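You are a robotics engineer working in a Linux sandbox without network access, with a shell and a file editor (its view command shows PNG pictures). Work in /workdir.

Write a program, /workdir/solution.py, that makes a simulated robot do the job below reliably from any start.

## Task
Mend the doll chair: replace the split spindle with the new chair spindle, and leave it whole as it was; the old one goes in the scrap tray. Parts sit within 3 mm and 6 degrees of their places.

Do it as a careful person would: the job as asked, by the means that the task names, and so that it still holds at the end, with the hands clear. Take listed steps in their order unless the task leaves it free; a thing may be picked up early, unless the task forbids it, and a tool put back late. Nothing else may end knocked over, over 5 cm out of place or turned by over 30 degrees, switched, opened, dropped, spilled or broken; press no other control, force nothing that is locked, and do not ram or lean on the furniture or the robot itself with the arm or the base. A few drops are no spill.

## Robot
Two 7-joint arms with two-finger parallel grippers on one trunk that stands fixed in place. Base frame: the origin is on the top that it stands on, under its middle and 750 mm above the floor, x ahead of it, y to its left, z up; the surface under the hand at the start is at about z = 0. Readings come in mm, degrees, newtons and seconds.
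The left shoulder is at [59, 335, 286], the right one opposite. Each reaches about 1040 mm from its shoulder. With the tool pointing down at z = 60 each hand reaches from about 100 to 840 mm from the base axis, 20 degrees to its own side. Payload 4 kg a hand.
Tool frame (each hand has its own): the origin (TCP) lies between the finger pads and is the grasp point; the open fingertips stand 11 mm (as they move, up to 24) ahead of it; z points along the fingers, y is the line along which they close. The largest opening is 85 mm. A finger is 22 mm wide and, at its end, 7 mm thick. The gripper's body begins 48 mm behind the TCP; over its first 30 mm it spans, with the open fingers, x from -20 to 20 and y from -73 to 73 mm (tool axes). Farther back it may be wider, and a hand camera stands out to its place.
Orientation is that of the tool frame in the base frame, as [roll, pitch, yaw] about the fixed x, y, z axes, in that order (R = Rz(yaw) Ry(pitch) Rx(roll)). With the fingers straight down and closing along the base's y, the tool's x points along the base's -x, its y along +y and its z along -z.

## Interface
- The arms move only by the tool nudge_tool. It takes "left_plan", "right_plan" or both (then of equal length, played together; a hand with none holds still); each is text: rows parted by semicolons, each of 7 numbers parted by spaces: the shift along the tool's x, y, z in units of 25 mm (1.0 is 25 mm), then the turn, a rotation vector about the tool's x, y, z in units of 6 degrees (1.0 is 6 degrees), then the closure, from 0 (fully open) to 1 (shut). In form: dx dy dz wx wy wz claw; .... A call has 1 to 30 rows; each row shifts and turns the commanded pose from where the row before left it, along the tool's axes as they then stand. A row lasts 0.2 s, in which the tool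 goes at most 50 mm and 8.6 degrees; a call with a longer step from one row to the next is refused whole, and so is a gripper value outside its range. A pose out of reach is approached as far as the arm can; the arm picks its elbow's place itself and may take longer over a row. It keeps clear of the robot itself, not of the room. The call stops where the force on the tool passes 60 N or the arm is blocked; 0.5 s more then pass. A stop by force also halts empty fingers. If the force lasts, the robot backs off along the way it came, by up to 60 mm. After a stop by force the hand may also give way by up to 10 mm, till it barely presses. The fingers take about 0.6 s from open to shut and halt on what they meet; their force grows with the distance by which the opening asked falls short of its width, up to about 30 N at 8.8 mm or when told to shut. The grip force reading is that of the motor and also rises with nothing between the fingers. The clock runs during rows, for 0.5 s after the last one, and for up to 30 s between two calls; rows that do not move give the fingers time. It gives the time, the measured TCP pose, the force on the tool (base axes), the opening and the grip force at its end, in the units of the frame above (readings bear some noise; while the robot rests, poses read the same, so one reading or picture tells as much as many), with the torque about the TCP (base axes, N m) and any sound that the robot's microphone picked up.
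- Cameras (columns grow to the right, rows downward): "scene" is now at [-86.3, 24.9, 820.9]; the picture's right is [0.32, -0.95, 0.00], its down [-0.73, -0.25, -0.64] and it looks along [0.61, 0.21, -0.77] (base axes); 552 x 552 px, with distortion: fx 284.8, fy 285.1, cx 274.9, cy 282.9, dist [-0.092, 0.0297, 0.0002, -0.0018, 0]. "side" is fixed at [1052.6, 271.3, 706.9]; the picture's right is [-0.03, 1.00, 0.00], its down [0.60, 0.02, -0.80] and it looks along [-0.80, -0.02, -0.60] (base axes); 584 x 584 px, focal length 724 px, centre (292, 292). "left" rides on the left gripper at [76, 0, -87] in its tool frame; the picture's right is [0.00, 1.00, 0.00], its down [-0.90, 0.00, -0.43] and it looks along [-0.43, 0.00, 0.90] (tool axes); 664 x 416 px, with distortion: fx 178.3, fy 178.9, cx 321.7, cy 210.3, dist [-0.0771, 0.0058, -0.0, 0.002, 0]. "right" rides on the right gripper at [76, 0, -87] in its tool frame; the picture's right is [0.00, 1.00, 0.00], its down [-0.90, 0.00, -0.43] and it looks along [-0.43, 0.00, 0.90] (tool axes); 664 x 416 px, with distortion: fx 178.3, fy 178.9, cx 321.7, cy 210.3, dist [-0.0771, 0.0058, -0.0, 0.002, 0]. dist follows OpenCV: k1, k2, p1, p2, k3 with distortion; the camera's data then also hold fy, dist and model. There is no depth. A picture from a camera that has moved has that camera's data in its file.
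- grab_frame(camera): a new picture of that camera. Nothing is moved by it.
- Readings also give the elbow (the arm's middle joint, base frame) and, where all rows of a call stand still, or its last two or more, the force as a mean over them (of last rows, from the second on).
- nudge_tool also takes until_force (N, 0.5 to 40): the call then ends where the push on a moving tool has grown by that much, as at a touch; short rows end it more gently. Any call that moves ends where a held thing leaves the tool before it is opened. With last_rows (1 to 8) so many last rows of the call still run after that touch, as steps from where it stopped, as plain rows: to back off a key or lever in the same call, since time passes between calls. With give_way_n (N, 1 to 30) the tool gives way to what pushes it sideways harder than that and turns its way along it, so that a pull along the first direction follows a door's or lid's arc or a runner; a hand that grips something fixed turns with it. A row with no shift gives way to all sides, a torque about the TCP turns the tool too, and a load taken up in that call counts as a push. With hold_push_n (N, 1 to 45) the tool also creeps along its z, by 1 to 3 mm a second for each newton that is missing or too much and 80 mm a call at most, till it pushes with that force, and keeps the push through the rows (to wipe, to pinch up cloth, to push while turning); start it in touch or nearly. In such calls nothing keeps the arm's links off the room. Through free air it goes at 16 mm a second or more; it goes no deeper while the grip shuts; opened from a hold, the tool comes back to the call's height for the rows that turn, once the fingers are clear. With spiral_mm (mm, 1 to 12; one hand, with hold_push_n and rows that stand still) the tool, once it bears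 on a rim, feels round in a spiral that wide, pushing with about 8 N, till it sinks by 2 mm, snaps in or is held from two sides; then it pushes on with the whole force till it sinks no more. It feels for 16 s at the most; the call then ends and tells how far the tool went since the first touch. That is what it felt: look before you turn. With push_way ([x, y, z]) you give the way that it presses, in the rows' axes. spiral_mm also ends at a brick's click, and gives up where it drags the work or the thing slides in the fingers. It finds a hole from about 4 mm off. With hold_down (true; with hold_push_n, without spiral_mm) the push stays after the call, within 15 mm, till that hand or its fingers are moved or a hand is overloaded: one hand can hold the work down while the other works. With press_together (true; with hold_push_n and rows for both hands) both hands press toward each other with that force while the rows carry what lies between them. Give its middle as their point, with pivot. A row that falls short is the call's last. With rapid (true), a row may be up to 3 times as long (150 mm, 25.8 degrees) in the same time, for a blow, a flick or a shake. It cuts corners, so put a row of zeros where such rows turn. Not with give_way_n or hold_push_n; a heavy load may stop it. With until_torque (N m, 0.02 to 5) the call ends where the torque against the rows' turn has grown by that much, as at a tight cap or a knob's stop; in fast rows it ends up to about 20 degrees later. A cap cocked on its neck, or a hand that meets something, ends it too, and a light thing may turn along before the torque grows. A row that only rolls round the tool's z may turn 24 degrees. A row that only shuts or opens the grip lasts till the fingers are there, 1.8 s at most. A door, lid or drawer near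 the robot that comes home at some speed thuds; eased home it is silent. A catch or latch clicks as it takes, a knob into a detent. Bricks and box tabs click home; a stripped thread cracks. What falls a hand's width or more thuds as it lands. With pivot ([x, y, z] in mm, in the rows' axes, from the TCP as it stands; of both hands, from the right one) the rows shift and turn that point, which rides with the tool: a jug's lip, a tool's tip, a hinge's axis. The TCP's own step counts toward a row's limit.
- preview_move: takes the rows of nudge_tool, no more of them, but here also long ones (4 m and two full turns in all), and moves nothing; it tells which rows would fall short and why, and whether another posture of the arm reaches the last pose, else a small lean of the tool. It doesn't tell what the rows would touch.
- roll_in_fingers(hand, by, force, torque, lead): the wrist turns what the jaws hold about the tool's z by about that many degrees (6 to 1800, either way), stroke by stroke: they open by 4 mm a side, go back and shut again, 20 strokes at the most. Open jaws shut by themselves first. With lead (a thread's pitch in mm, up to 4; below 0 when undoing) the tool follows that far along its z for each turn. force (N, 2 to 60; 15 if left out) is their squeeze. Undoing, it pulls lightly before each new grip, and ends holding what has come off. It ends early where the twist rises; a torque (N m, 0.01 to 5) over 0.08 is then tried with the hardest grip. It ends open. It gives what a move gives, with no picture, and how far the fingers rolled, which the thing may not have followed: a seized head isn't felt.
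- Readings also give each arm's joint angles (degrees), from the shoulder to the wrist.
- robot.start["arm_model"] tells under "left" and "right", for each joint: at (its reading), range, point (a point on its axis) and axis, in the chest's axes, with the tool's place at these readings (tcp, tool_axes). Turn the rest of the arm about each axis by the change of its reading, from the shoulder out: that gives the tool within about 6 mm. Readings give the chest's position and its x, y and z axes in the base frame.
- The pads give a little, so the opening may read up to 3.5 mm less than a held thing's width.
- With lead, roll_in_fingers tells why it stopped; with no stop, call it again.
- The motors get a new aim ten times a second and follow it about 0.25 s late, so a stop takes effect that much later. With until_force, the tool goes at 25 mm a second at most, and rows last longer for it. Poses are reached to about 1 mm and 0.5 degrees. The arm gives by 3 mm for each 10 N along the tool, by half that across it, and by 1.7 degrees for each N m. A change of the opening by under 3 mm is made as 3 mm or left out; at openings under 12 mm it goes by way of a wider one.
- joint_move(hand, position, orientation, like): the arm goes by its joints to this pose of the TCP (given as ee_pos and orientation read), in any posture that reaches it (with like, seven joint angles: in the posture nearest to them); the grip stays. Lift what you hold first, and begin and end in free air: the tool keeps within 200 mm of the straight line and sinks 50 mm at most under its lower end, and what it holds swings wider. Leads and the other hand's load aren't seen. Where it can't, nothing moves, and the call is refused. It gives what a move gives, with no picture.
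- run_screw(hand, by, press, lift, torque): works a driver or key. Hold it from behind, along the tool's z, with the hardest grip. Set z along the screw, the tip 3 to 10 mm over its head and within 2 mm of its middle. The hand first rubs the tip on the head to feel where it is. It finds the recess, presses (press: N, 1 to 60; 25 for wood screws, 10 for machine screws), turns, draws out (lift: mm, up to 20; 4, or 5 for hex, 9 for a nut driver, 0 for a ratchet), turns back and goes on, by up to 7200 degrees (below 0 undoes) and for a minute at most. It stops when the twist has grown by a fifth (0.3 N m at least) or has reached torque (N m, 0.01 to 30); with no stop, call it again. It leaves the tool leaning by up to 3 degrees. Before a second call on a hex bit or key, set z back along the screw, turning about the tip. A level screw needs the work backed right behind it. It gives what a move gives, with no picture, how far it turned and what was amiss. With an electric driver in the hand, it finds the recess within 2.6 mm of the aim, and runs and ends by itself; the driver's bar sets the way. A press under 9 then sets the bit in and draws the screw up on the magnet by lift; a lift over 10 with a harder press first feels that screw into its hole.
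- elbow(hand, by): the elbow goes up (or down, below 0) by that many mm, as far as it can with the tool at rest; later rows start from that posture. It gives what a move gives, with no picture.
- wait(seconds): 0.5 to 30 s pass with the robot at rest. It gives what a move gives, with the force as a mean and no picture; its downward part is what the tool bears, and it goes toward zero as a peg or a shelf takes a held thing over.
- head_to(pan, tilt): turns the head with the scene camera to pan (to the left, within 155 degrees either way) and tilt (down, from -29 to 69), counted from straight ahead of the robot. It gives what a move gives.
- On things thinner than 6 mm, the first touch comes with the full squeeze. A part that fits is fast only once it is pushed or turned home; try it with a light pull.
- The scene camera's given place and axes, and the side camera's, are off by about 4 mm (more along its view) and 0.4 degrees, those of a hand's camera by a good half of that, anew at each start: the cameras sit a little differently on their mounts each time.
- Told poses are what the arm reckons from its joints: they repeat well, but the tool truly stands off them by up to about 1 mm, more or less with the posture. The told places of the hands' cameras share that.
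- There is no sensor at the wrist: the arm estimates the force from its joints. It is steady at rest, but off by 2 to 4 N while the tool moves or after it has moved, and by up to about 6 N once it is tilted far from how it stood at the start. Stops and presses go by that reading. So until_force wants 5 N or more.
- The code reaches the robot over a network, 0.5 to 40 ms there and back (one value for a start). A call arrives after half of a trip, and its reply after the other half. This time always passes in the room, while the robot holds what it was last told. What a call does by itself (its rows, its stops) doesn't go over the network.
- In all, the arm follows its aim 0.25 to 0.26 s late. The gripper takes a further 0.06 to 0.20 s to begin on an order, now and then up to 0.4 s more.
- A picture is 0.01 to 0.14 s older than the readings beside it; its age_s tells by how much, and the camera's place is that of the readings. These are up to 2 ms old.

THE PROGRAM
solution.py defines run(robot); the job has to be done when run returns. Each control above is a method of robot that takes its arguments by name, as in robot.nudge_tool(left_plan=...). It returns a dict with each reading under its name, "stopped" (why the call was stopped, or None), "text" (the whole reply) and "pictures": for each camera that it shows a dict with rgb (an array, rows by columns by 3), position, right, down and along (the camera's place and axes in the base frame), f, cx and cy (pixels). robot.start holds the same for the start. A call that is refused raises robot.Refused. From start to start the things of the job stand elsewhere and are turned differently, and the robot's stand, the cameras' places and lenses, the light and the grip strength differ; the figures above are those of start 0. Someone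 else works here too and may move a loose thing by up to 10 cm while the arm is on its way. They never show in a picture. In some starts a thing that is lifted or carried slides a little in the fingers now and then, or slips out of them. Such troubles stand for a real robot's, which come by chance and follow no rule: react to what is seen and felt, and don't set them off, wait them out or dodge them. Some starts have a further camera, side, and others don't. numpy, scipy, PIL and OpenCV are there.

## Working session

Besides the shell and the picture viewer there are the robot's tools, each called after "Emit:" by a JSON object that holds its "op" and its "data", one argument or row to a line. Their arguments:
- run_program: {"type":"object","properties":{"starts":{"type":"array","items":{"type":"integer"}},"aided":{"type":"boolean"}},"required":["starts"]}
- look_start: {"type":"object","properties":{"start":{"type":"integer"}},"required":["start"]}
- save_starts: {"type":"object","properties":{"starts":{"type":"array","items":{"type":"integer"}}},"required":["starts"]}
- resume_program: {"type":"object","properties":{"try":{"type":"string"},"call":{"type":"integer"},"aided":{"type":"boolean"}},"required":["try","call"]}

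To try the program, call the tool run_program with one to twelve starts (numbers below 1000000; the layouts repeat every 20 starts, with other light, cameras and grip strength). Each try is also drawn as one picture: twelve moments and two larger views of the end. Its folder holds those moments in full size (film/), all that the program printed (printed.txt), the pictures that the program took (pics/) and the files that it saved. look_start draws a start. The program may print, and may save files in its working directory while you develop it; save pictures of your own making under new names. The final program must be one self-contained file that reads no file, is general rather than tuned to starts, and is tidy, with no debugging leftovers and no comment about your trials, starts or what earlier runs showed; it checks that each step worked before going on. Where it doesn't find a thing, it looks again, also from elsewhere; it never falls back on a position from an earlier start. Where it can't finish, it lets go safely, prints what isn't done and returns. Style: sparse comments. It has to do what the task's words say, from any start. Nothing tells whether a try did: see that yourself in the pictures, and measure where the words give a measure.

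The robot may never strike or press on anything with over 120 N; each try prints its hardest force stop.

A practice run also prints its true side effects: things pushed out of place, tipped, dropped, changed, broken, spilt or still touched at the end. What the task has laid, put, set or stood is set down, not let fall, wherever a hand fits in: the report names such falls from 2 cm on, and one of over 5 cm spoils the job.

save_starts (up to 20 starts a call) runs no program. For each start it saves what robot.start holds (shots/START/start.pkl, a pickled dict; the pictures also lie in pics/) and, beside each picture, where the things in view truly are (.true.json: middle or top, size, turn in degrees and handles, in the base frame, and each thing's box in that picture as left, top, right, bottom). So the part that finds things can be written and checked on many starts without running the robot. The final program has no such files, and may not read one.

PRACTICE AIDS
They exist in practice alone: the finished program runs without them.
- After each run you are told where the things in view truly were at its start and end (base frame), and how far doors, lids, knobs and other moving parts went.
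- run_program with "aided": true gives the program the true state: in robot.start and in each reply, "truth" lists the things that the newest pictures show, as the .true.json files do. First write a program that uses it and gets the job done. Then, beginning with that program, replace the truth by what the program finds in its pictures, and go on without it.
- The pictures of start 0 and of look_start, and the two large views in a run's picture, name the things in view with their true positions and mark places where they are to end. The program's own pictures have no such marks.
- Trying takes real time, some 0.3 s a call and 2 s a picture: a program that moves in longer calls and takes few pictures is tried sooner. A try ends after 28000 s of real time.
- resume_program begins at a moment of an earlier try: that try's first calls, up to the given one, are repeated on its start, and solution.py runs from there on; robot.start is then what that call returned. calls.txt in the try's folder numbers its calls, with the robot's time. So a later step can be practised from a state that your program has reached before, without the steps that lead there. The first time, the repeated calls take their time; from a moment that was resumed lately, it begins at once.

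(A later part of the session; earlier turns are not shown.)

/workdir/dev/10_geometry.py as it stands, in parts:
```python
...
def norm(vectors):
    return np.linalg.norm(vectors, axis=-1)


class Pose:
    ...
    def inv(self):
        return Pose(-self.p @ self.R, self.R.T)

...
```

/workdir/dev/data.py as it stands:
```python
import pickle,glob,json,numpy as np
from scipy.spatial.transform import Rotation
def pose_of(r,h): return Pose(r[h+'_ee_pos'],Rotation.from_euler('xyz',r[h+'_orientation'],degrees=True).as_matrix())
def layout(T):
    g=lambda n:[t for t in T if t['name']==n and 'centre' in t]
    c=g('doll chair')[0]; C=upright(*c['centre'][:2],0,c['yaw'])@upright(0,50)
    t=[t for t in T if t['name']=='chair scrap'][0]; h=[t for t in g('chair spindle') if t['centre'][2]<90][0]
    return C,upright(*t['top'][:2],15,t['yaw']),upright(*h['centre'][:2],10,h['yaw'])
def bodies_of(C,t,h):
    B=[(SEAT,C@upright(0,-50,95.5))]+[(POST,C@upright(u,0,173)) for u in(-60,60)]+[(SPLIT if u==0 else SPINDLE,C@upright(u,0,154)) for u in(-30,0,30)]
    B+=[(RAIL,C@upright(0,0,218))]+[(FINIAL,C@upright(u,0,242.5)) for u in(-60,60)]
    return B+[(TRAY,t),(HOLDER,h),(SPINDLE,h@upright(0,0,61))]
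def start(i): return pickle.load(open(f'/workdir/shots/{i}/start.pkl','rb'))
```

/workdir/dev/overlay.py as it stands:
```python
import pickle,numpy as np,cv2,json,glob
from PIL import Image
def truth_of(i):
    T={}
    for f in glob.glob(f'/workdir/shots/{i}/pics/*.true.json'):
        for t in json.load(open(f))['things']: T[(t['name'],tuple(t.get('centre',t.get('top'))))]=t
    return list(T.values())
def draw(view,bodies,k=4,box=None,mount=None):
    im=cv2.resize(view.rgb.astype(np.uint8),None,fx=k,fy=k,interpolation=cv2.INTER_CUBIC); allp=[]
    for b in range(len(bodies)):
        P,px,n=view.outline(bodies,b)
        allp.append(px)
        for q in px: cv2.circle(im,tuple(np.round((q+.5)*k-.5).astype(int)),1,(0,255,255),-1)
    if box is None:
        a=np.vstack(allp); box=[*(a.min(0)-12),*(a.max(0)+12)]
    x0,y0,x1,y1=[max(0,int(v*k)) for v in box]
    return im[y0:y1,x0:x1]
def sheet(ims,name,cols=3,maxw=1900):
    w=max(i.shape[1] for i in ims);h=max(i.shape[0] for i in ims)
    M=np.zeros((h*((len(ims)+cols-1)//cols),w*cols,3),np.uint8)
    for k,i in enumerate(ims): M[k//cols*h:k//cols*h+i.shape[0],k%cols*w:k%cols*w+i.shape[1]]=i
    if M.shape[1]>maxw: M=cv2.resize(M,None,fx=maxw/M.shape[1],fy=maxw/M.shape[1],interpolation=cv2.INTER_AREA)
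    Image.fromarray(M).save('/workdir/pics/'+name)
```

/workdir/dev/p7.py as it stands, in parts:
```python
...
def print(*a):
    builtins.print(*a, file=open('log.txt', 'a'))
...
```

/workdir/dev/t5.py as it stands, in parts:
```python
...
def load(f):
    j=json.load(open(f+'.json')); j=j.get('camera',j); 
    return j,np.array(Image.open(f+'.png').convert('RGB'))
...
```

Emit:
{"op": "run_program", "data": {
  "starts": [22,23,24,25,26,27,28,29,31,32,33,34],
  "aided": true
}}

```text
start 22: the program ran to its end; ended at 272 s after 213 calls; force stops 0; side effects: none; picture: runs/018_start22/film.png
truly, at the start (base frame, mm): doll chair middle [477.0, 459.0, 122.0], turned 93.0 degrees; chair spindle middle [429.0, 426.0, 154.0], turned 93.0 degrees; chair spindle middle [587.0, 583.0, 71.0], turned 66.0 degrees; chair spindle middle [426.0, 486.0, 154.0], turned 93.0 degrees; crest rail middle [428.0, 456.0, 218.0], turned 93.0 degrees; walnut finial middle [431.0, 396.0, 243.0], turned 93.0 degrees; walnut finial middle [425.0, 516.0, 243.0], turned 93.0 degrees; split spindle middle [428.0, 456.0, 154.0], turned 93.0 degrees; chair scrap top [599.0, 245.0, 5.0], turned 19.0 degrees; oak gift tray middle [319.0, 88.0, 15.0], turned 45.0 degrees; oil bottle middle [513.0, 10.0, 45.0], turned 45.0 degrees; wax brush middle [459.0, -45.0, 20.0], turned 45.0 degrees; beeswax tin middle [399.0, -105.0, 15.0], turned 45.0 degrees
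truly, at the end (base frame, mm): doll chair middle [481.0, 460.0, 122.0], turned 93.0 degrees; chair spindle middle [433.0, 428.0, 154.0], turned 93.0 degrees; chair spindle middle [304.0, 447.0, 7.0], turned 92.0 degrees; chair spindle middle [430.0, 488.0, 154.0], turned 93.0 degrees; crest rail middle [431.0, 458.0, 218.0], turned 93.0 degrees; walnut finial middle [434.0, 398.0, 243.0], turned 93.0 degrees; walnut finial middle [428.0, 518.0, 243.0], turned 93.0 degrees; split spindle middle [598.0, 242.0, 12.0], turned 7.0 degrees; chair scrap top [597.0, 244.0, 5.0], turned 18.0 degrees; spindle holder middle [586.0, 583.0, 10.0], turned 66.0 degrees; beeswax tin middle [399.0, -105.0, 15.0], turned 45.0 degrees; scrap tray middle [597.0, 244.0, 15.0], turned 18.0 degrees; wax brush middle [459.0, -45.0, 20.0], turned 45.0 degrees

start 23: the program ran to its end; ended at 281 s after 211 calls; force stops 0; side effects: none; picture: runs/018_start23/film.png
truly, at the start (base frame, mm): doll chair middle [538.0, 334.0, 122.0], turned 4.0 degrees; chair spindle middle [505.0, 382.0, 154.0], turned 4.0 degrees; chair spindle middle [385.0, 520.0, 71.0], turned 60.0 degrees; chair spindle middle [564.0, 385.0, 154.0], turned 4.0 degrees; crest rail middle [535.0, 384.0, 218.0], turned 4.0 degrees; walnut finial middle [475.0, 380.0, 243.0], turned 4.0 degrees; walnut finial middle [594.0, 387.0, 243.0], turned 4.0 degrees; split spindle middle [535.0, 384.0, 154.0], turned 4.0 degrees; chair scrap top [452.0, 119.0, 5.0], turned -106.0 degrees; oil bottle middle [407.0, -25.0, 45.0], turned 45.0 degrees; spindle holder middle [385.0, 520.0, 10.0], turned 60.0 degrees; wax brush middle [353.0, -80.0, 20.0], turned 45.0 degrees; scrap tray middle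 [452.0, 119.0, 15.0], turned -106.0 degrees; beeswax tin middle [293.0, -140.0, 15.0], turned 45.0 degrees; oak gift tray middle [213.0, 53.0, 15.0], turned 45.0 degrees
truly, at the end (base frame, mm): doll chair middle [536.0, 331.0, 122.0], turned 4.0 degrees; chair spindle middle [502.0, 379.0, 154.0], turned 4.0 degrees; chair spindle middle [532.0, 381.0, 154.0], turned 63.0 degrees; chair spindle middle [562.0, 383.0, 154.0], turned 5.0 degrees; crest rail middle [532.0, 381.0, 218.0], turned 4.0 degrees; walnut finial middle [472.0, 377.0, 243.0], turned 2.0 degrees; walnut finial middle [592.0, 386.0, 243.0], turned 4.0 degrees; split spindle middle [452.0, 117.0, 12.0], turned -93.0 degrees; chair scrap top [452.0, 119.0, 5.0], turned -106.0 degrees; spindle holder middle [385.0, 520.0, 10.0], turned 60.0 degrees; scrap tray middle [452.0, 119.0, 15.0], turned -106.0 degrees; oil bottle middle [407.0, -25.0, 45.0], turned 45.0 degrees; wax brush middle [353.0, -80.0, 20.0], turned 45.0 degrees; beeswax tin middle [293.0, -140.0, 15.0], turned 45.0 degrees

start 24: the program crashed; ended at 53 s after 37 calls; force stops 0; side effects: none; picture: runs/018_start24/film.png
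truly, at the start (base frame, mm): doll chair middle [675.0, 288.0, 122.0], turned 117.0 degrees; chair spindle middle [644.0, 239.0, 154.0], turned 117.0 degrees; chair spindle middle [561.0, 438.0, 71.0], turned 6.0 degrees; chair spindle middle [617.0, 293.0, 154.0], turned 117.0 degrees; crest rail middle [630.0, 266.0, 218.0], turned 117.0 degrees; walnut finial middle [657.0, 212.0, 243.0], turned 117.0 degrees; walnut finial middle [604.0, 319.0, 243.0], turned 117.0 degrees; split spindle middle [630.0, 266.0, 154.0], turned 117.0 degrees; chair scrap top [457.0, 380.0, 5.0], turned 52.0 degrees; scrap tray middle [457.0, 380.0, 15.0], turned 52.0 degrees; oil bottle middle [513.0, 10.0, 45.0], turned 45.0 degrees; spindle holder middle [561.0, 438.0, 10.0], turned 6.0 degrees; oak gift tray middle [319.0, 88.0, 15.0], turned 45.0 degrees
truly, at the end (base frame, mm): doll chair middle [679.0, 284.0, 122.0], turned 114.0 degrees; chair spindle middle [646.0, 235.0, 154.0], turned 118.0 degrees; chair spindle middle [561.0, 438.0, 71.0], turned 6.0 degrees; chair spindle middle [621.0, 290.0, 154.0], turned 125.0 degrees; crest rail middle [634.0, 263.0, 218.0], turned 114.0 degrees; walnut finial middle [658.0, 208.0, 244.0], turned 109.0 degrees; walnut finial middle [609.0, 318.0, 243.0], turned 114.0 degrees; split spindle middle [634.0, 263.0, 154.0], turned 118.0 degrees; chair scrap top [457.0, 380.0, 5.0], turned 52.0 degrees; spindle holder middle [561.0, 438.0, 10.0], turned 6.0 degrees; scrap tray middle [457.0, 380.0, 15.0], turned 52.0 degrees; oil bottle middle [513.0, 10.0, 45.0], turned 45.0 degrees; oak gift tray middle [319.0, 88.0, 15.0], turned 45.0 degrees; wax brush middle [459.0, -45.0, 20.0], turned 45.0 degrees
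Traceback (most recent call last):
  File "solution.py", line 540, in run
    over(g, 300); look('finial%d' % k)
    ~~~~^^^^^^^^
  File "solution.py", line 514, in over
    def over(pose, z=330): go(Pose([*pose.p[:2], z], pose.R), cargo)
                           ~~^^^^^^^^^^^^^^^^^^^^^^^^^^^^^^^^^^^^^^^
  File "solution.py", line 513, in go
    def go(pose, cargo=np.zeros((0, 4))): L.travel(pose, stuff(), cargo)
                                          ~~~~~~~~^^^^^^^^^^^^^^^^^^^^^^
  File "solution.py", line 391, in travel
    self.move(stop, 20.0 if stop.p[2] < self.aim.p[2] - 1 else 40.0)
    ~~~~~~~~~^^^^^^^^^^^^^^^^^^^^^^^^^^^^^^^^^^^^^^^^^^^^^^^^^^^^^^^
  File "solution.py", line 367, in move
    raise Trouble(f"the {self.side} arm stopped: {failure}")
<run_path>.Trouble: the left arm stopped: stopped in row 4 (left hand): the arm was blocked (hand on the other arm); the commanded pose is now the measured one

start 25: the program ran to its end; ended at 277 s after 207 calls; force stops 0; side effects: none; picture: runs/018_start25/film.png
truly, at the start (base frame, mm): doll chair middle [568.0, 366.0, 122.0], turned -8.0 degrees; chair spindle middle [546.0, 420.0, 154.0], turned -8.0 degrees; chair spindle middle [614.0, 562.0, 71.0], turned 14.0 degrees; chair spindle middle [605.0, 411.0, 154.0], turned -8.0 degrees; crest rail middle [575.0, 416.0, 218.0], turned -8.0 degrees; walnut finial middle [516.0, 424.0, 243.0], turned -8.0 degrees; walnut finial middle [635.0, 407.0, 243.0], turned -8.0 degrees; split spindle middle [575.0, 416.0, 154.0], turned -8.0 degrees; chair scrap top [297.0, 372.0, 5.0], turned 29.0 degrees; oil bottle middle [478.0, 45.0, 45.0], turned 45.0 degrees; wax brush middle [424.0, -9.0, 20.0], turned 45.0 degrees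; scrap tray middle [297.0, 372.0, 15.0], turned 29.0 degrees; beeswax tin middle [363.0, -69.0, 15.0], turned 45.0 degrees; oak gift tray middle [284.0, 124.0, 15.0], turned 45.0 degrees
truly, at the end (base frame, mm): doll chair middle [567.0, 365.0, 122.0], turned -8.0 degrees; chair spindle middle [545.0, 419.0, 154.0], turned -8.0 degrees; chair spindle middle [574.0, 415.0, 154.0], turned 5.0 degrees; chair spindle middle [604.0, 411.0, 154.0], turned -8.0 degrees; crest rail middle [574.0, 415.0, 218.0], turned -8.0 degrees; walnut finial middle [515.0, 423.0, 243.0], turned -30.0 degrees; walnut finial middle [634.0, 407.0, 243.0], turned -8.0 degrees; split spindle middle [298.0, 371.0, 12.0], turned -151.0 degrees; chair scrap top [297.0, 372.0, 5.0], turned 29.0 degrees; spindle holder middle [614.0, 561.0, 10.0], turned 14.0 degrees; scrap tray middle [297.0, 372.0, 15.0], turned 29.0 degrees; beeswax tin middle [363.0, -69.0, 15.0], turned 45.0 degrees; wax brush middle [424.0, -9.0, 20.0], turned 45.0 degrees

start 26: the program ran to its end; ended at 252 s after 207 calls; force stops 0; side effects: none; picture: runs/018_start26/film.png
truly, at the start (base frame, mm): doll chair middle [552.0, 226.0, 122.0], turned 95.0 degrees; chair spindle middle [506.0, 191.0, 154.0], turned 95.0 degrees; chair spindle middle [394.0, 502.0, 71.0], turned 61.0 degrees; chair spindle middle [500.0, 251.0, 154.0], turned 95.0 degrees; crest rail middle [503.0, 221.0, 218.0], turned 95.0 degrees; walnut finial middle [508.0, 161.0, 243.0], turned 95.0 degrees; walnut finial middle [497.0, 281.0, 243.0], turned 95.0 degrees; split spindle middle [503.0, 221.0, 154.0], turned 95.0 degrees; chair scrap top [265.0, 315.0, 5.0], turned 48.0 degrees; oil bottle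 middle [407.0, -25.0, 45.0], turned 45.0 degrees; wax brush middle [353.0, -80.0, 20.0], turned 45.0 degrees; oak gift tray middle [213.0, 53.0, 15.0], turned 45.0 degrees; spindle holder middle [394.0, 502.0, 10.0], turned 61.0 degrees; scrap tray middle [265.0, 315.0, 15.0], turned 48.0 degrees; beeswax tin middle [293.0, -140.0, 15.0], turned 45.0 degrees
truly, at the end (base frame, mm): doll chair middle [551.0, 225.0, 122.0], turned 95.0 degrees; chair spindle middle [503.0, 191.0, 154.0], turned 95.0 degrees; chair spindle middle [500.0, 221.0, 154.0], turned -24.0 degrees; chair spindle middle [498.0, 251.0, 154.0], turned 95.0 degrees; crest rail middle [501.0, 221.0, 218.0], turned 95.0 degrees; walnut finial middle [506.0, 161.0, 243.0], turned 95.0 degrees; walnut finial middle [496.0, 280.0, 243.0], turned 95.0 degrees; split spindle middle [266.0, 313.0, 12.0], turned 35.0 degrees; chair scrap top [264.0, 314.0, 5.0], turned 47.0 degrees; scrap tray middle [264.0, 314.0, 15.0], turned 47.0 degrees; oil bottle middle [407.0, -25.0, 45.0], turned 45.0 degrees; spindle holder middle [394.0, 502.0, 10.0], turned 61.0 degrees; oak gift tray middle [213.0, 53.0, 15.0], turned 45.0 degrees; wax brush middle [353.0, -80.0, 20.0], turned 45.0 degrees; beeswax tin middle [293.0, -140.0, 15.0], turned 45.0 degrees

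start 27: the program ran to its end; ended at 276 s after 216 calls; force stops 0; side effects: none; picture: runs/018_start27/film.png
truly, at the start (base frame, mm): doll chair middle [657.0, 390.0, 122.0], turned 43.0 degrees; chair spindle middle [601.0, 405.0, 154.0], turned 43.0 degrees; chair spindle middle [518.0, 568.0, 71.0], turned 80.0 degrees; chair spindle middle [645.0, 447.0, 154.0], turned 43.0 degrees; crest rail middle [623.0, 426.0, 218.0], turned 43.0 degrees; walnut finial middle [579.0, 385.0, 243.0], turned 43.0 degrees; walnut finial middle [667.0, 467.0, 243.0], turned 43.0 degrees; split spindle middle [623.0, 426.0, 154.0], turned 43.0 degrees; chair scrap top [496.0, 283.0, 5.0], turned 15.0 degrees; beeswax tin middle [434.0, -69.0, 15.0], turned 45.0 degrees; wax brush middle [494.0, -9.0, 20.0], turned 45.0 degrees; oak gift tray middle [354.0, 124.0, 15.0], turned 45.0 degrees; oil bottle middle [549.0, 45.0, 45.0], turned 45.0 degrees
truly, at the end (base frame, mm): doll chair middle [653.0, 388.0, 122.0], turned 43.0 degrees; chair spindle middle [597.0, 404.0, 154.0], turned 43.0 degrees; chair spindle middle [619.0, 425.0, 154.0], turned 122.0 degrees; chair spindle middle [641.0, 445.0, 154.0], turned 43.0 degrees; crest rail middle [619.0, 425.0, 218.0], turned 43.0 degrees; walnut finial middle [575.0, 384.0, 243.0], turned 43.0 degrees; walnut finial middle [663.0, 466.0, 243.0], turned 43.0 degrees; split spindle middle [497.0, 281.0, 12.0], turned 4.0 degrees; chair scrap top [495.0, 283.0, 5.0], turned 15.0 degrees; scrap tray middle [495.0, 283.0, 15.0], turned 15.0 degrees; spindle holder middle [518.0, 567.0, 10.0], turned 80.0 degrees; beeswax tin middle [434.0, -69.0, 15.0], turned 45.0 degrees

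start 28: the program crashed; ended at 182 s after 140 calls; force stops 0; side effects: chair spindle1 is still touched; picture: runs/018_start28/film.png
truly, at the start (base frame, mm): doll chair middle [501.0, 381.0, 122.0], turned 58.0 degrees; chair spindle middle [443.0, 382.0, 154.0], turned 58.0 degrees; chair spindle middle [623.0, 484.0, 71.0], turned 18.0 degrees; chair spindle middle [474.0, 433.0, 154.0], turned 58.0 degrees; crest rail middle [459.0, 408.0, 218.0], turned 58.0 degrees; walnut finial middle [427.0, 357.0, 243.0], turned 58.0 degrees; walnut finial middle [490.0, 459.0, 243.0], turned 58.0 degrees; split spindle middle [459.0, 408.0, 154.0], turned 58.0 degrees; chair scrap top [572.0, 130.0, 5.0], turned 89.0 degrees; oil bottle middle [478.0, -25.0, 45.0], turned 45.0 degrees; scrap tray middle [572.0, 130.0, 15.0], turned 89.0 degrees; wax brush middle [424.0, -80.0, 20.0], turned 45.0 degrees; oak gift tray middle [284.0, 53.0, 15.0], turned 45.0 degrees; beeswax tin middle [363.0, -140.0, 15.0], turned 45.0 degrees
truly, at the end (base frame, mm): doll chair middle [498.0, 381.0, 122.0], turned 58.0 degrees; chair spindle middle [440.0, 382.0, 154.0], turned 58.0 degrees; chair spindle middle [622.0, 484.0, 279.0], turned 18.0 degrees; chair spindle middle [472.0, 433.0, 154.0], turned 59.0 degrees; crest rail middle [543.0, 353.0, 116.0], turned 58.0 degrees; walnut finial middle [493.0, 333.0, 115.0], turned 60.0 degrees; walnut finial middle [538.0, 410.0, 115.0], turned -77.0 degrees; split spindle middle [573.0, 132.0, 12.0], turned -78.0 degrees; chair scrap top [572.0, 130.0, 5.0], turned 89.0 degrees; spindle holder middle [623.0, 483.0, 10.0], turned 18.0 degrees; beeswax tin middle [363.0, -140.0, 15.0], turned 45.0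 degrees; wax brush middle [424.0, -80.0, 20.0], turned 45.0 degrees; oil bottle middle [478.0, -25.0, 45.0], turned 45.0 degrees
Traceback (most recent call last):
  File "solution.py", line 602, in run
    go(g.moved(30 * UP), cargo); cargo = np.zeros((0, 4)); look('insert', 'chair spindle'); L.settle(g.moved(16 * UP)); look('insert', 'chair spindle')
    ~~^^^^^^^^^^^^^^^^^^^^^^^^^
  File "solution.py", line 513, in go
    def go(pose, cargo=np.zeros((0, 4))): L.travel(pose, stuff(), cargo)
                                          ~~~~~~~~^^^^^^^^^^^^^^^^^^^^^^
  File "solution.py", line 391, in travel
    self.move(stop, 20.0 if stop.p[2] < self.aim.p[2] - 1 else 40.0)
    ~~~~~~~~~^^^^^^^^^^^^^^^^^^^^^^^^^^^^^^^^^^^^^^^^^^^^^^^^^^^^^^^
  File "solution.py", line 367, in move
    raise Trouble(f"the {self.side} arm stopped: {failure}")
<run_path>.Trouble: the left arm stopped: a pose was out of reach

start 29: the program ran to its end; ended at 284 s after 218 calls; force stops 0; side effects: none; picture: runs/018_start29/film.png
truly, at the start (base frame, mm): doll chair middle [520.0, 155.0, 122.0], turned 28.0 degrees; chair spindle middle [470.0, 185.0, 154.0], turned 28.0 degrees; chair spindle middle [515.0, 456.0, 71.0], turned 61.0 degrees; chair spindle middle [523.0, 213.0, 154.0], turned 28.0 degrees; crest rail middle [497.0, 199.0, 218.0], turned 28.0 degrees; walnut finial middle [444.0, 171.0, 243.0], turned 28.0 degrees; walnut finial middle [550.0, 227.0, 243.0], turned 28.0 degrees; split spindle middle [497.0, 199.0, 154.0], turned 28.0 degrees; chair scrap top [366.0, 333.0, 5.0], turned -8.0 degrees; oil bottle middle [407.0, -25.0, 45.0], turned 45.0 degrees; wax brush middle [353.0, -80.0, 20.0], turned 45.0 degrees; oak gift tray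 middle [213.0, 53.0, 15.0], turned 45.0 degrees; beeswax tin middle [293.0, -140.0, 15.0], turned 45.0 degrees; scrap tray middle [366.0, 333.0, 15.0], turned -8.0 degrees
truly, at the end (base frame, mm): doll chair middle [519.0, 155.0, 122.0], turned 28.0 degrees; chair spindle middle [469.0, 185.0, 154.0], turned 27.0 degrees; chair spindle middle [495.0, 199.0, 154.0], turned 86.0 degrees; chair spindle middle [522.0, 213.0, 154.0], turned 28.0 degrees; crest rail middle [496.0, 199.0, 218.0], turned 28.0 degrees; walnut finial middle [442.0, 171.0, 243.0], turned -12.0 degrees; walnut finial middle [548.0, 227.0, 243.0], turned 6.0 degrees; split spindle middle [367.0, 332.0, 12.0], turned -9.0 degrees; chair scrap top [366.0, 333.0, 5.0], turned -8.0 degrees; scrap tray middle [366.0, 333.0, 15.0], turned -8.0 degrees; oil bottle middle [407.0, -25.0, 45.0], turned 45.0 degrees; spindle holder middle [515.0, 456.0, 10.0], turned 61.0 degrees; oak gift tray middle [213.0, 53.0, 15.0], turned 45.0 degrees; wax brush middle [353.0, -80.0, 20.0], turned 45.0 degrees; beeswax tin middle [293.0, -140.0, 15.0], turned 45.0 degrees

start 31: the program ran to its end; ended at 271 s after 212 calls; force stops 0; side effects: none; picture: runs/018_start31/film.png
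truly, at the start (base frame, mm): doll chair middle [601.0, 236.0, 122.0], turned -7.0 degrees; chair spindle middle [578.0, 290.0, 154.0], turned -7.0 degrees; chair spindle middle [664.0, 427.0, 71.0], turned 37.0 degrees; chair spindle middle [637.0, 282.0, 154.0], turned -7.0 degrees; crest rail middle [607.0, 286.0, 218.0], turned -7.0 degrees; walnut finial middle [548.0, 294.0, 243.0], turned -7.0 degrees; walnut finial middle [667.0, 278.0, 243.0], turned -7.0 degrees; split spindle middle [607.0, 286.0, 154.0], turned -7.0 degrees; chair scrap top [355.0, 398.0, 5.0], turned 47.0 degrees; oil bottle middle [478.0, -25.0, 45.0], turned 45.0 degrees; wax brush middle [424.0, -80.0, 20.0], turned 45.0 degrees; oak gift tray middle [284.0, 53.0, 15.0], turned 45.0 degrees; beeswax tin middle [363.0, -140.0, 15.0], turned 45.0 degrees
truly, at the end (base frame, mm): doll chair middle [598.0, 232.0, 122.0], turned -7.0 degrees; chair spindle middle [574.0, 285.0, 154.0], turned -7.0 degrees; chair spindle middle [604.0, 282.0, 154.0], turned 30.0 degrees; chair spindle middle [634.0, 278.0, 154.0], turned -6.0 degrees; crest rail middle [604.0, 281.0, 218.0], turned -7.0 degrees; walnut finial middle [544.0, 288.0, 243.0], turned -8.0 degrees; walnut finial middle [664.0, 275.0, 243.0], turned -29.0 degrees; split spindle middle [351.0, 394.0, 12.0], turned -145.0 degrees; chair scrap top [354.0, 397.0, 5.0], turned 47.0 degrees; spindle holder middle [664.0, 427.0, 10.0], turned 37.0 degrees; scrap tray middle [354.0, 397.0, 15.0], turned 47.0 degrees; beeswax tin middle [363.0, -140.0, 15.0], turned 45.0 degrees; wax brush middle [424.0, -80.0, 20.0], turned 45.0 degrees; oil bottle middle [478.0, -25.0, 45.0], turned 45.0 degrees

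start 32: the program crashed; ended at 252 s after 193 calls; force stops 0; side effects: chair finial1 is still touched; picture: runs/018_start32/film.png
truly, at the start (base frame, mm): doll chair middle [280.0, 545.0, 122.0], turned 65.0 degrees; chair spindle middle [222.0, 539.0, 154.0], turned 65.0 degrees; chair spindle middle [25.0, 547.0, 71.0], turned 72.0 degrees; chair spindle middle [248.0, 593.0, 154.0], turned 65.0 degrees; crest rail middle [235.0, 566.0, 218.0], turned 65.0 degrees; walnut finial middle [209.0, 512.0, 243.0], turned 65.0 degrees; walnut finial middle [260.0, 620.0, 243.0], turned 65.0 degrees; split spindle middle [235.0, 566.0, 154.0], turned 65.0 degrees; chair scrap top [335.0, 338.0, 5.0], turned 84.0 degrees; beeswax tin middle [406.0, 8.0, 15.0], turned 90.0 degrees; wax brush middle [406.0, 93.0, 20.0], turned 90.0 degrees; oil bottle middle [406.0, 170.0, 45.0], turned 90.0 degrees
truly, at the end (base frame, mm): doll chair middle [279.0, 543.0, 122.0], turned 65.0 degrees; chair spindle middle [221.0, 537.0, 154.0], turned 65.0 degrees; chair spindle middle [233.0, 564.0, 154.0], turned 137.0 degrees; chair spindle middle [246.0, 591.0, 154.0], turned 65.0 degrees; crest rail middle [233.0, 564.0, 218.0], turned 65.0 degrees; walnut finial middle [208.0, 509.0, 243.0], turned 66.0 degrees; walnut finial middle [266.0, 614.0, 277.0], turned 27.0 degrees; split spindle middle [336.0, 338.0, 12.0], turned 84.0 degrees; chair scrap top [335.0, 338.0, 5.0], turned 84.0 degrees; spindle holder middle [25.0, 547.0, 10.0], turned 72.0 degrees; scrap tray middle [335.0, 338.0, 15.0], turned 84.0 degrees
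Traceback (most recent call last):
  File "solution.py", line 617, in run
    over(g, 292); look('finialover', 'walnut finial')
    ~~~~^^^^^^^^
  File "solution.py", line 514, in over
    def over(pose, z=330): go(Pose([*pose.p[:2], z], pose.R), cargo)
                           ~~^^^^^^^^^^^^^^^^^^^^^^^^^^^^^^^^^^^^^^^
  File "solution.py", line 513, in go
    def go(pose, cargo=np.zeros((0, 4))): L.travel(pose, stuff(), cargo)
                                          ~~~~~~~~^^^^^^^^^^^^^^^^^^^^^^
  File "solution.py", line 391, in travel
    self.move(stop, 20.0 if stop.p[2] < self.aim.p[2] - 1 else 40.0)
    ~~~~~~~~~^^^^^^^^^^^^^^^^^^^^^^^^^^^^^^^^^^^^^^^^^^^^^^^^^^^^^^^
  File "solution.py", line 367, in move
    raise Trouble(f"the {self.side} arm stopped: {failure}")
<run_path>.Trouble: the left arm stopped: a pose was out of reach

start 33: the program ran to its end; ended at 256 s after 212 calls; force stops 0; side effects: none; picture: runs/018_start33/film.png
truly, at the start (base frame, mm): doll chair middle [612.0, 284.0, 122.0], turned 54.0 degrees; chair spindle middle [554.0, 290.0, 154.0], turned 54.0 degrees; chair spindle middle [468.0, 449.0, 71.0], turned 54.0 degrees; chair spindle middle [589.0, 338.0, 154.0], turned 54.0 degrees; crest rail middle [572.0, 314.0, 218.0], turned 54.0 degrees; walnut finial middle [536.0, 266.0, 243.0], turned 54.0 degrees; walnut finial middle [607.0, 362.0, 243.0], turned 54.0 degrees; split spindle middle [572.0, 314.0, 154.0], turned 54.0 degrees; chair scrap top [437.0, 181.0, 5.0], turned 81.0 degrees; oil bottle middle [443.0, -61.0, 45.0], turned 45.0 degrees; oak gift tray middle [248.0, 18.0, 15.0], turned 45.0 degrees; wax brush middle [388.0, -115.0, 20.0], turned 45.0 degrees; scrap tray middle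 [437.0, 181.0, 15.0], turned 81.0 degrees; beeswax tin middle [328.0, -175.0, 15.0], turned 45.0 degrees
truly, at the end (base frame, mm): doll chair middle [609.0, 281.0, 122.0], turned 52.0 degrees; chair spindle middle [551.0, 288.0, 154.0], turned 52.0 degrees; chair spindle middle [570.0, 312.0, 154.0], turned 107.0 degrees; chair spindle middle [588.0, 336.0, 154.0], turned 52.0 degrees; crest rail middle [569.0, 312.0, 218.0], turned 52.0 degrees; walnut finial middle [533.0, 265.0, 243.0], turned 50.0 degrees; walnut finial middle [606.0, 359.0, 243.0], turned 32.0 degrees; split spindle middle [440.0, 185.0, 12.0], turned 68.0 degrees; chair scrap top [437.0, 180.0, 5.0], turned 81.0 degrees; spindle holder middle [468.0, 450.0, 10.0], turned 54.0 degrees; scrap tray middle [437.0, 180.0, 15.0], turned 81.0 degrees; oil bottle middle [443.0, -61.0, 45.0], turned 45.0 degrees; wax brush middle [388.0, -115.0, 20.0], turned 45.0 degrees; beeswax tin middle [328.0, -175.0, 15.0], turned 45.0 degrees

start 34: the program ran to its end; ended at 268 s after 206 calls; force stops 0; side effects: none; picture: runs/018_start34/film.png
truly, at the start (base frame, mm): doll chair middle [595.0, 267.0, 122.0], turned -12.0 degrees; chair spindle middle [576.0, 322.0, 154.0], turned -12.0 degrees; chair spindle middle [407.0, 402.0, 71.0], turned 17.0 degrees; chair spindle middle [634.0, 310.0, 154.0], turned -12.0 degrees; crest rail middle [605.0, 316.0, 218.0], turned -12.0 degrees; walnut finial middle [546.0, 329.0, 243.0], turned -12.0 degrees; walnut finial middle [664.0, 304.0, 243.0], turned -12.0 degrees; split spindle middle [605.0, 316.0, 154.0], turned -12.0 degrees; chair scrap top [394.0, 207.0, 5.0], turned -145.0 degrees; oil bottle middle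 [407.0, -25.0, 45.0], turned 45.0 degrees; wax brush middle [353.0, -80.0, 20.0], turned 45.0 degrees; scrap tray middle [394.0, 207.0, 15.0], turned -145.0 degrees; oak gift tray middle [213.0, 53.0, 15.0], turned 45.0 degrees; beeswax tin middle [293.0, -140.0, 15.0], turned 45.0 degrees; spindle holder middle [407.0, 402.0, 10.0], turned 17.0 degrees
truly, at the end (base frame, mm): doll chair middle [594.0, 266.0, 122.0], turned -11.0 degrees; chair spindle middle [574.0, 321.0, 154.0], turned -11.0 degrees; chair spindle middle [603.0, 316.0, 154.0], turned -3.0 degrees; chair spindle middle [633.0, 309.0, 154.0], turned -11.0 degrees; crest rail middle [604.0, 315.0, 218.0], turned -11.0 degrees; walnut finial middle [545.0, 327.0, 243.0], turned -13.0 degrees; walnut finial middle [662.0, 304.0, 243.0], turned -11.0 degrees; split spindle middle [393.0, 204.0, 12.0], turned -158.0 degrees; chair scrap top [392.0, 205.0, 5.0], turned -146.0 degrees; spindle holder middle [407.0, 402.0, 10.0], turned 17.0 degrees; scrap tray middle [392.0, 205.0, 15.0], turned -146.0 degrees; oil bottle middle [407.0, -25.0, 45.0], turned 45.0 degrees; wax brush middle [353.0, -80.0, 20.0], turned 45.0 degrees; beeswax tin middle [293.0, -140.0, 15.0], turned 45.0 degrees
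```

```bash
cd /workdir/runs; for d in 018_start*; do echo "== $d $(grep '^hold' $d/log.txt)"; grep "^press" $d/log.txt | tail -1;  grep "^still\|^pop\|MOVED\|^split" $d/log.txt | cut -c1-62 | tr '\n' ';'; echo; grep "#" $d/log.txt | grep -v "heard: pop$\|heard: snap$" | cut -c7-200; done
```

```text
== 018_start22 hold (-58, 103, 30, 55, 60, 7, 40, 38)
press [-1.8 -4.2 -3.8] [ 4.5  5.9 11.4]
pop 1 t 56.3 [429.9, 395.2, 262.7] F [-1.7, 1.5, -1.1] w 20.8 ;pop 1 t 69.1 [424.0, 515.0, 263.1] F [-1.2, 3.7, 0.6] w 20.8 h;still [-1.7 -4.9 -3.9] [ 4.   5.  12.1];split grip -90 33 36;
# 90.5 stopped in row 16 (left hand): the force on the tool changed by as much as was asked; the commanded pose now lies on the row's line, as far along as the tool got
# 135.4 stopped in row 12 (left hand): the force on the tool changed by as much as was asked; the commanded pose now lies on the row's line, as far along as the tool got
# 195.3 stopped in row 8 (left hand): the force on the tool changed by as much as was asked; the commanded pose now lies on the row's line, as far along as the tool got
# 197.5 heard: thud
# 241.8 heard: snap | stopped in row 24 (left hand): the force on the tool changed by as much as was asked; the commanded pose now lies on the row's line, as far along as the tool got
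# 265.7 heard: snap | stopped in row 25 (left hand): the force on the tool changed by as much as was asked; the commanded pose now lies on the row's line, as far along as the tool got
== 018_start23 hold (-45, 103, 10, 45, 0, 26, 41, 100)
press [-1.8 -2.8 -0.6] [ 3.6  5.9 13.7]
pop 1 t 53.5 [473.7, 378.8, 262.4] F [-0.4, -0.5, -1.3] w 20.6;pop 1 t 65.2 [592.6, 386.3, 262.3] F [0.0, -1.2, -0.5] w 20.6 ;still [-2.1 -3.2 -0.6] [ 2.1  3.9 14.3];split grip 90 55 22;
# 115.4 stopped in row 16 (left hand): the force on the tool changed by as much as was asked; the commanded pose now lies on the row's line, as far along as the tool got
# 136.9 stopped in row 12 (left hand): the force on the tool changed by as much as was asked; the commanded pose now lies on the row's line, as far along as the tool got
# 245.4 heard: snap | stopped in row 24 (left hand): the force on the tool changed by as much as was asked; the commanded pose now lies on the row's line, as far along as the tool got
== 018_start24 hold (0, 231, -20, 65, 90, 22, 27, 51)
press [-4.9 -3.1  0. ] [ 0.9  3.2 16.6]
!! MOVED chair [630. 266.   0.] [628. 264.   0.] at finial0 t ;pop 1 t 48.5 [654.5, 210.3, 263.7] F [-1.7, -1.5, 1.9] w 20.9 ;
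# 53.0 stopped in row 4 (left hand): the arm was blocked (hand on the other arm); the commanded pose is now the measured one
== 018_start25 hold (-45, 103, 0, 45, 0, 26, 43, 80)
press [-2.7 -2.9 -1.1] [ 3.5  4.2 12.7]
pop 1 t 51.5 [515.7, 423.9, 262.5] F [-1.1, 0.3, 0.9] w 20.8 h;pop 1 t 63.7 [633.7, 406.8, 262.4] F [-1.5, -0.6, 0.2] w 20.8 ;still [-3.5 -3.6 -1.1] [ 1.8  3.  11.9];split grip 90 55 39;
# 131.3 stopped in row 12 (left hand): the force on the tool changed by as much as was asked; the commanded pose now lies on the row's line, as far along as the tool got
# 241.1 heard: snap | stopped in row 25 (left hand): the force on the tool changed by as much as was asked; the commanded pose now lies on the row's line, as far along as the tool got
== 018_start26 hold (-58, 103, 60, 45, 90, 14, 38, 50)
press [-1.5 -3.4 -2.5] [ 5.   5.1 16.1]
pop 1 t 51.6 [507.3, 160.5, 262.2] F [1.1, -0.3, -1.2] w 20.7 ;pop 1 t 63.0 [496.0, 279.8, 262.3] F [0.4, 0.5, 0.4] w 20.7 he;still [-2.2 -3.6 -2.4] [ 3.9  4.2 16.6];split grip -90 47 27;
# 100.0 stopped in row 16 (left hand): the force on the tool changed by as much as was asked; the commanded pose now lies on the row's line, as far along as the tool got
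# 121.7 stopped in row 11 (left hand): the force on the tool changed by as much as was asked; the commanded pose now lies on the row's line, as far along as the tool got
== 018_start27 hold (-58, 103, 20, 55, 0, 21, 45, 32)
press [-1.9 -4.3 -1.2] [ 4.2  7.3 11.2]
pop 1 t 53.4 [577.3, 383.0, 262.0] F [-2.4, 0.2, -2.6] w 20.8 ;pop 1 t 65.3 [665.0, 464.7, 260.5] F [0.3, 0.3, 0.2] w 20.8 he;still [-2.6 -4.7 -1.4] [ 3.2  6.8 12.1];split grip -90 55 54;
# 86.2 stopped in row 16 (left hand): the force on the tool changed by as much as was asked; the commanded pose now lies on the row's line, as far along as the tool got
# 133.0 stopped in row 12 (left hand): the force on the tool changed by as much as was asked; the commanded pose now lies on the row's line, as far along as the tool got
# 191.3 stopped in row 9 (left hand): the force on the tool changed by as much as was asked; the commanded pose now lies on the row's line, as far along as the tool got
== 018_start28 hold (-45, 103, 40, 45, 120, 19, 45, 44)
press [-2.8 -2.3 -2.1] [ 2.6  5.1 12.5]
pop 1 t 52.8 [425.9, 355.8, 261.2] F [-0.3, -3.4, -2.8] w 20.8;pop 1 t 65.5 [489.3, 458.3, 262.4] F [-0.8, -1.9, -2.0] w 20.8;still [-3.6 -2.5 -2.3] [ 1.4  4.4 13.6];split grip -90 55 37;
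# 127.2 stopped in row 10 (left hand): the force on the tool changed by as much as was asked; the commanded pose now lies on the row's line, as far along as the tool got
# 182.4 left hand out of reach, approached as far as the arm can: row 3 (row 3: joint 1, 6 at its end (1 is at the shoulder); short by 7.0 mm and 0.0 degrees)
== 018_start29 hold (-45, 103, 20, 45, 120, 19, 43, 56)
press [-1.7 -2.  -2.6] [ 4.3  5.7 15.6]
pop 1 t 54.1 [443.9, 170.1, 261.9] F [-1.5, 1.7, -0.5] w 20.7 ;pop 1 t 65.2 [549.4, 226.1, 262.3] F [-1.5, 1.4, 1.5] w 20.7 h;still [-2.4 -2.3 -2.4] [ 4.1  5.2 16.8];split grip -90 55 60;
# 110.8 stopped in row 16 (left hand): the force on the tool changed by as much as was asked; the commanded pose now lies on the row's line, as far along as the tool got
# 134.0 stopped in row 12 (left hand): the force on the tool changed by as much as was asked; the commanded pose now lies on the row's line, as far along as the tool got
# 222.9 stopped in row 30 (left hand): the force on the tool changed by as much as was asked; the commanded pose now lies on the row's line, as far along as the tool got
# 248.9 heard: snap | stopped in row 25 (left hand): the force on the tool changed by as much as was asked; the commanded pose now lies on the row's line, as far along as the tool got
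# 277.7 heard: snap | stopped in row 25 (left hand): the force on the tool changed by as much as was asked; the commanded pose now lies on the row's line, as far along as the tool got
== 018_start31 hold (-45, 103, 10, 45, 0, 26, 45, 104)
press [-1.7 -1.7 -0.7] [ 4.1  4.8 14.3]
pop 1 t 51.6 [547.4, 292.0, 262.8] F [0.9, -0.2, -0.9] w 20.7 ;pop 1 t 63.5 [665.1, 276.9, 262.1] F [1.0, -0.2, -0.1] w 20.7 ;still [-2.6 -2.6 -1. ] [ 1.6  2.9 15.1];split grip 90 55 25;
# 208.3 stopped in row 8 (left hand): the force on the tool changed by as much as was asked; the commanded pose now lies on the row's line, as far along as the tool got
== 018_start32 hold (-45, 103, 10, 45, 90, 14, 41, 41)
press [-1.9 -3.9 -2.6] [ 2.7  5.4 11.6]
pop 0 t 52.9 [208.9, 510.4, 260.7] F [1.5, 0.7, -2.7] w 20.8 h;pop 1 t 63.4 [259.5, 618.7, 261.5] F [3.4, 1.4, -0.6] w 20.8 h;still [-2.6 -5.  -2.4] [ 1.   2.8 13.8];split grip -90 55 13;
# 108.5 stopped in row 16 (left hand): the force on the tool changed by as much as was asked; the commanded pose now lies on the row's line, as far along as the tool got
# 130.6 stopped in row 10 (left hand): the force on the tool changed by as much as was asked; the commanded pose now lies on the row's line, as far along as the tool got
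# 188.9 stopped in row 18 (left hand): the force on the tool changed by as much as was asked; the commanded pose now lies on the row's line, as far along as the tool got
# 210.3 stopped in row 30 (left hand): the force on the tool changed by as much as was asked; the commanded pose now lies on the row's line, as far along as the tool got
# 235.4 heard: snap | stopped in row 25 (left hand): the force on the tool changed by as much as was asked; the commanded pose now lies on the row's line, as far along as the tool got
# 251.5 left hand out of reach, approached as far as the arm can: row 16 (row 16: joint 1 at its end (1 is at the shoulder); short by 5.0 mm and 7.0 degrees)
== 018_start33 hold (-45, 103, 40, 55, 0, 19, 38, 69)
press [-2.8 -2.1 -1.3] [ 3.8  3.6 13.1]
pop 1 t 49.5 [535.4, 264.9, 262.3] F [1.7, 0.7, 0.3] w 20.9 he;pop 1 t 62.4 [605.2, 360.7, 262.1] F [1.5, 1.3, 1.9] w 20.9 he;still [-4.  -3.  -1.2] [ 2.7  2.3 14.5];split grip -90 55 68;
# 120.2 stopped in row 11 (left hand): the force on the tool changed by as much as was asked; the commanded pose now lies on the row's line, as far along as the tool got
# 202.4 stopped in row 30 (left hand): the force on the tool changed by as much as was asked; the commanded pose now lies on the row's line, as far along as the tool got
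== 018_start34 hold (-45, 103, 0, 45, 0, 26, 41, 108)
press [-1.2 -1.1 -1.2] [ 3.1  5.8 13.3]
pop 1 t 53.6 [545.6, 328.5, 262.5] F [0.1, -0.8, 1.1] w 20.7 h;pop 1 t 65.5 [662.4, 303.5, 262.1] F [-0.1, -1.7, 0.3] w 20.7 ;still [-1.7 -1.4 -0.9] [ 2.7  5.1 13.1];split grip 90 55 32;
# 110.1 stopped in row 16 (left hand): the force on the tool changed by as much as was asked; the commanded pose now lies on the row's line, as far along as the tool got
# 131.6 stopped in row 12 (left hand): the force on the tool changed by as much as was asked; the commanded pose now lies on the row's line, as far along as the tool got
# 188.7 stopped in row 11 (left hand): the force on the tool changed by as much as was asked; the commanded pose now lies on the row's line, as far along as the tool got
# 208.5 stopped in row 30 (left hand): the force on the tool changed by as much as was asked; the commanded pose now lies on the row's line, as far along as the tool got
```

```bash
cd /workdir/dev; cat > slips.py <<'E'
import sys,glob
for f in('10_geometry.py','20_vision.py','overlay.py','data.py'): exec(open(f).read())
NOM={'walnut finial':(0,15.5),'crest rail':(0,18),'chair spindle':(0,56)}
for d in sorted(glob.glob(sys.argv[1])):
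    out=[]
    for s in pickle.load(open(d+'/shots.pkl','rb')):
        r=s['readings']; T=pose_of(r,'left')
        name={'popped':'walnut finial','heldfinial':'walnut finial','parkfinial':'walnut finial','finialover':'walnut finial','heldrail':'crest rail','parkrail':'crest rail','railover':'crest rail','heldnew':'chair spindle','insert':'chair spindle'}.get(s['tag'])
        if not name: continue
        c=[(T.inv()(t['centre'])-[0,0,NOM[name][1]],t['tilt']) for t in s['truth'] if t['name']==name]
        if not c: out.append((s['tag'],'unseen',r['left_grip_width'])); continue
        e,tilt=min(c,key=lambda e:norm(e[0]))
        if norm(e)>2.2 or tilt>1: out.append((s['tag'],e.round(1).tolist(),tilt,r['left_grip_width']))
    print(d[-7:],out)
E
python3 slips.py '../runs/018_start*'
```

```text
start22 [('insert', [-1.8, 1.4, -0.0], 1, 12.0), ('insert', [-1.1, 2.0, -0.2], 1, 12.0), ('finialover', [-1.5, 1.1, 1.4], 0, 20.8)]
start23 [('finialover', [-2.2, -0.2, 0.8], 0, 20.6)]
start24 []
start25 []
start26 []
start27 [('parkfinial', [-1.9, -1.4, -1.0], 0, 20.8), ('finialover', [2.4, 0.0, 1.4], 1, 20.8)]
start28 [('parkfinial', [-2.9, -0.3, 0.4], 0, 20.8)]
start29 []
start31 [('parkfinial', [2.3, 1.0, -0.9], 1, 20.7), ('heldfinial', [0.4, -1.9, -1.5], 0, 20.7), ('parkfinial', [1.8, 0.8, -1.6], 1, 20.7), ('heldrail', [-0.8, 2.0, -0.6], 0, 19.9), ('parkrail', [-1.4, 1.8, -0.7], 0, 19.9), ('finialover', [-3.8, 1.0, 0.7], 0, 20.7)]
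start32 []
start33 [('parkrail', [-0.6, 0.2, 2.9], 0, 20.0), ('insert', [-1.7, 1.1, 1.0], 0, 11.9), ('finialover', [-2.3, -0.3, -0.0], 0, 19.1)]
start34 []
```

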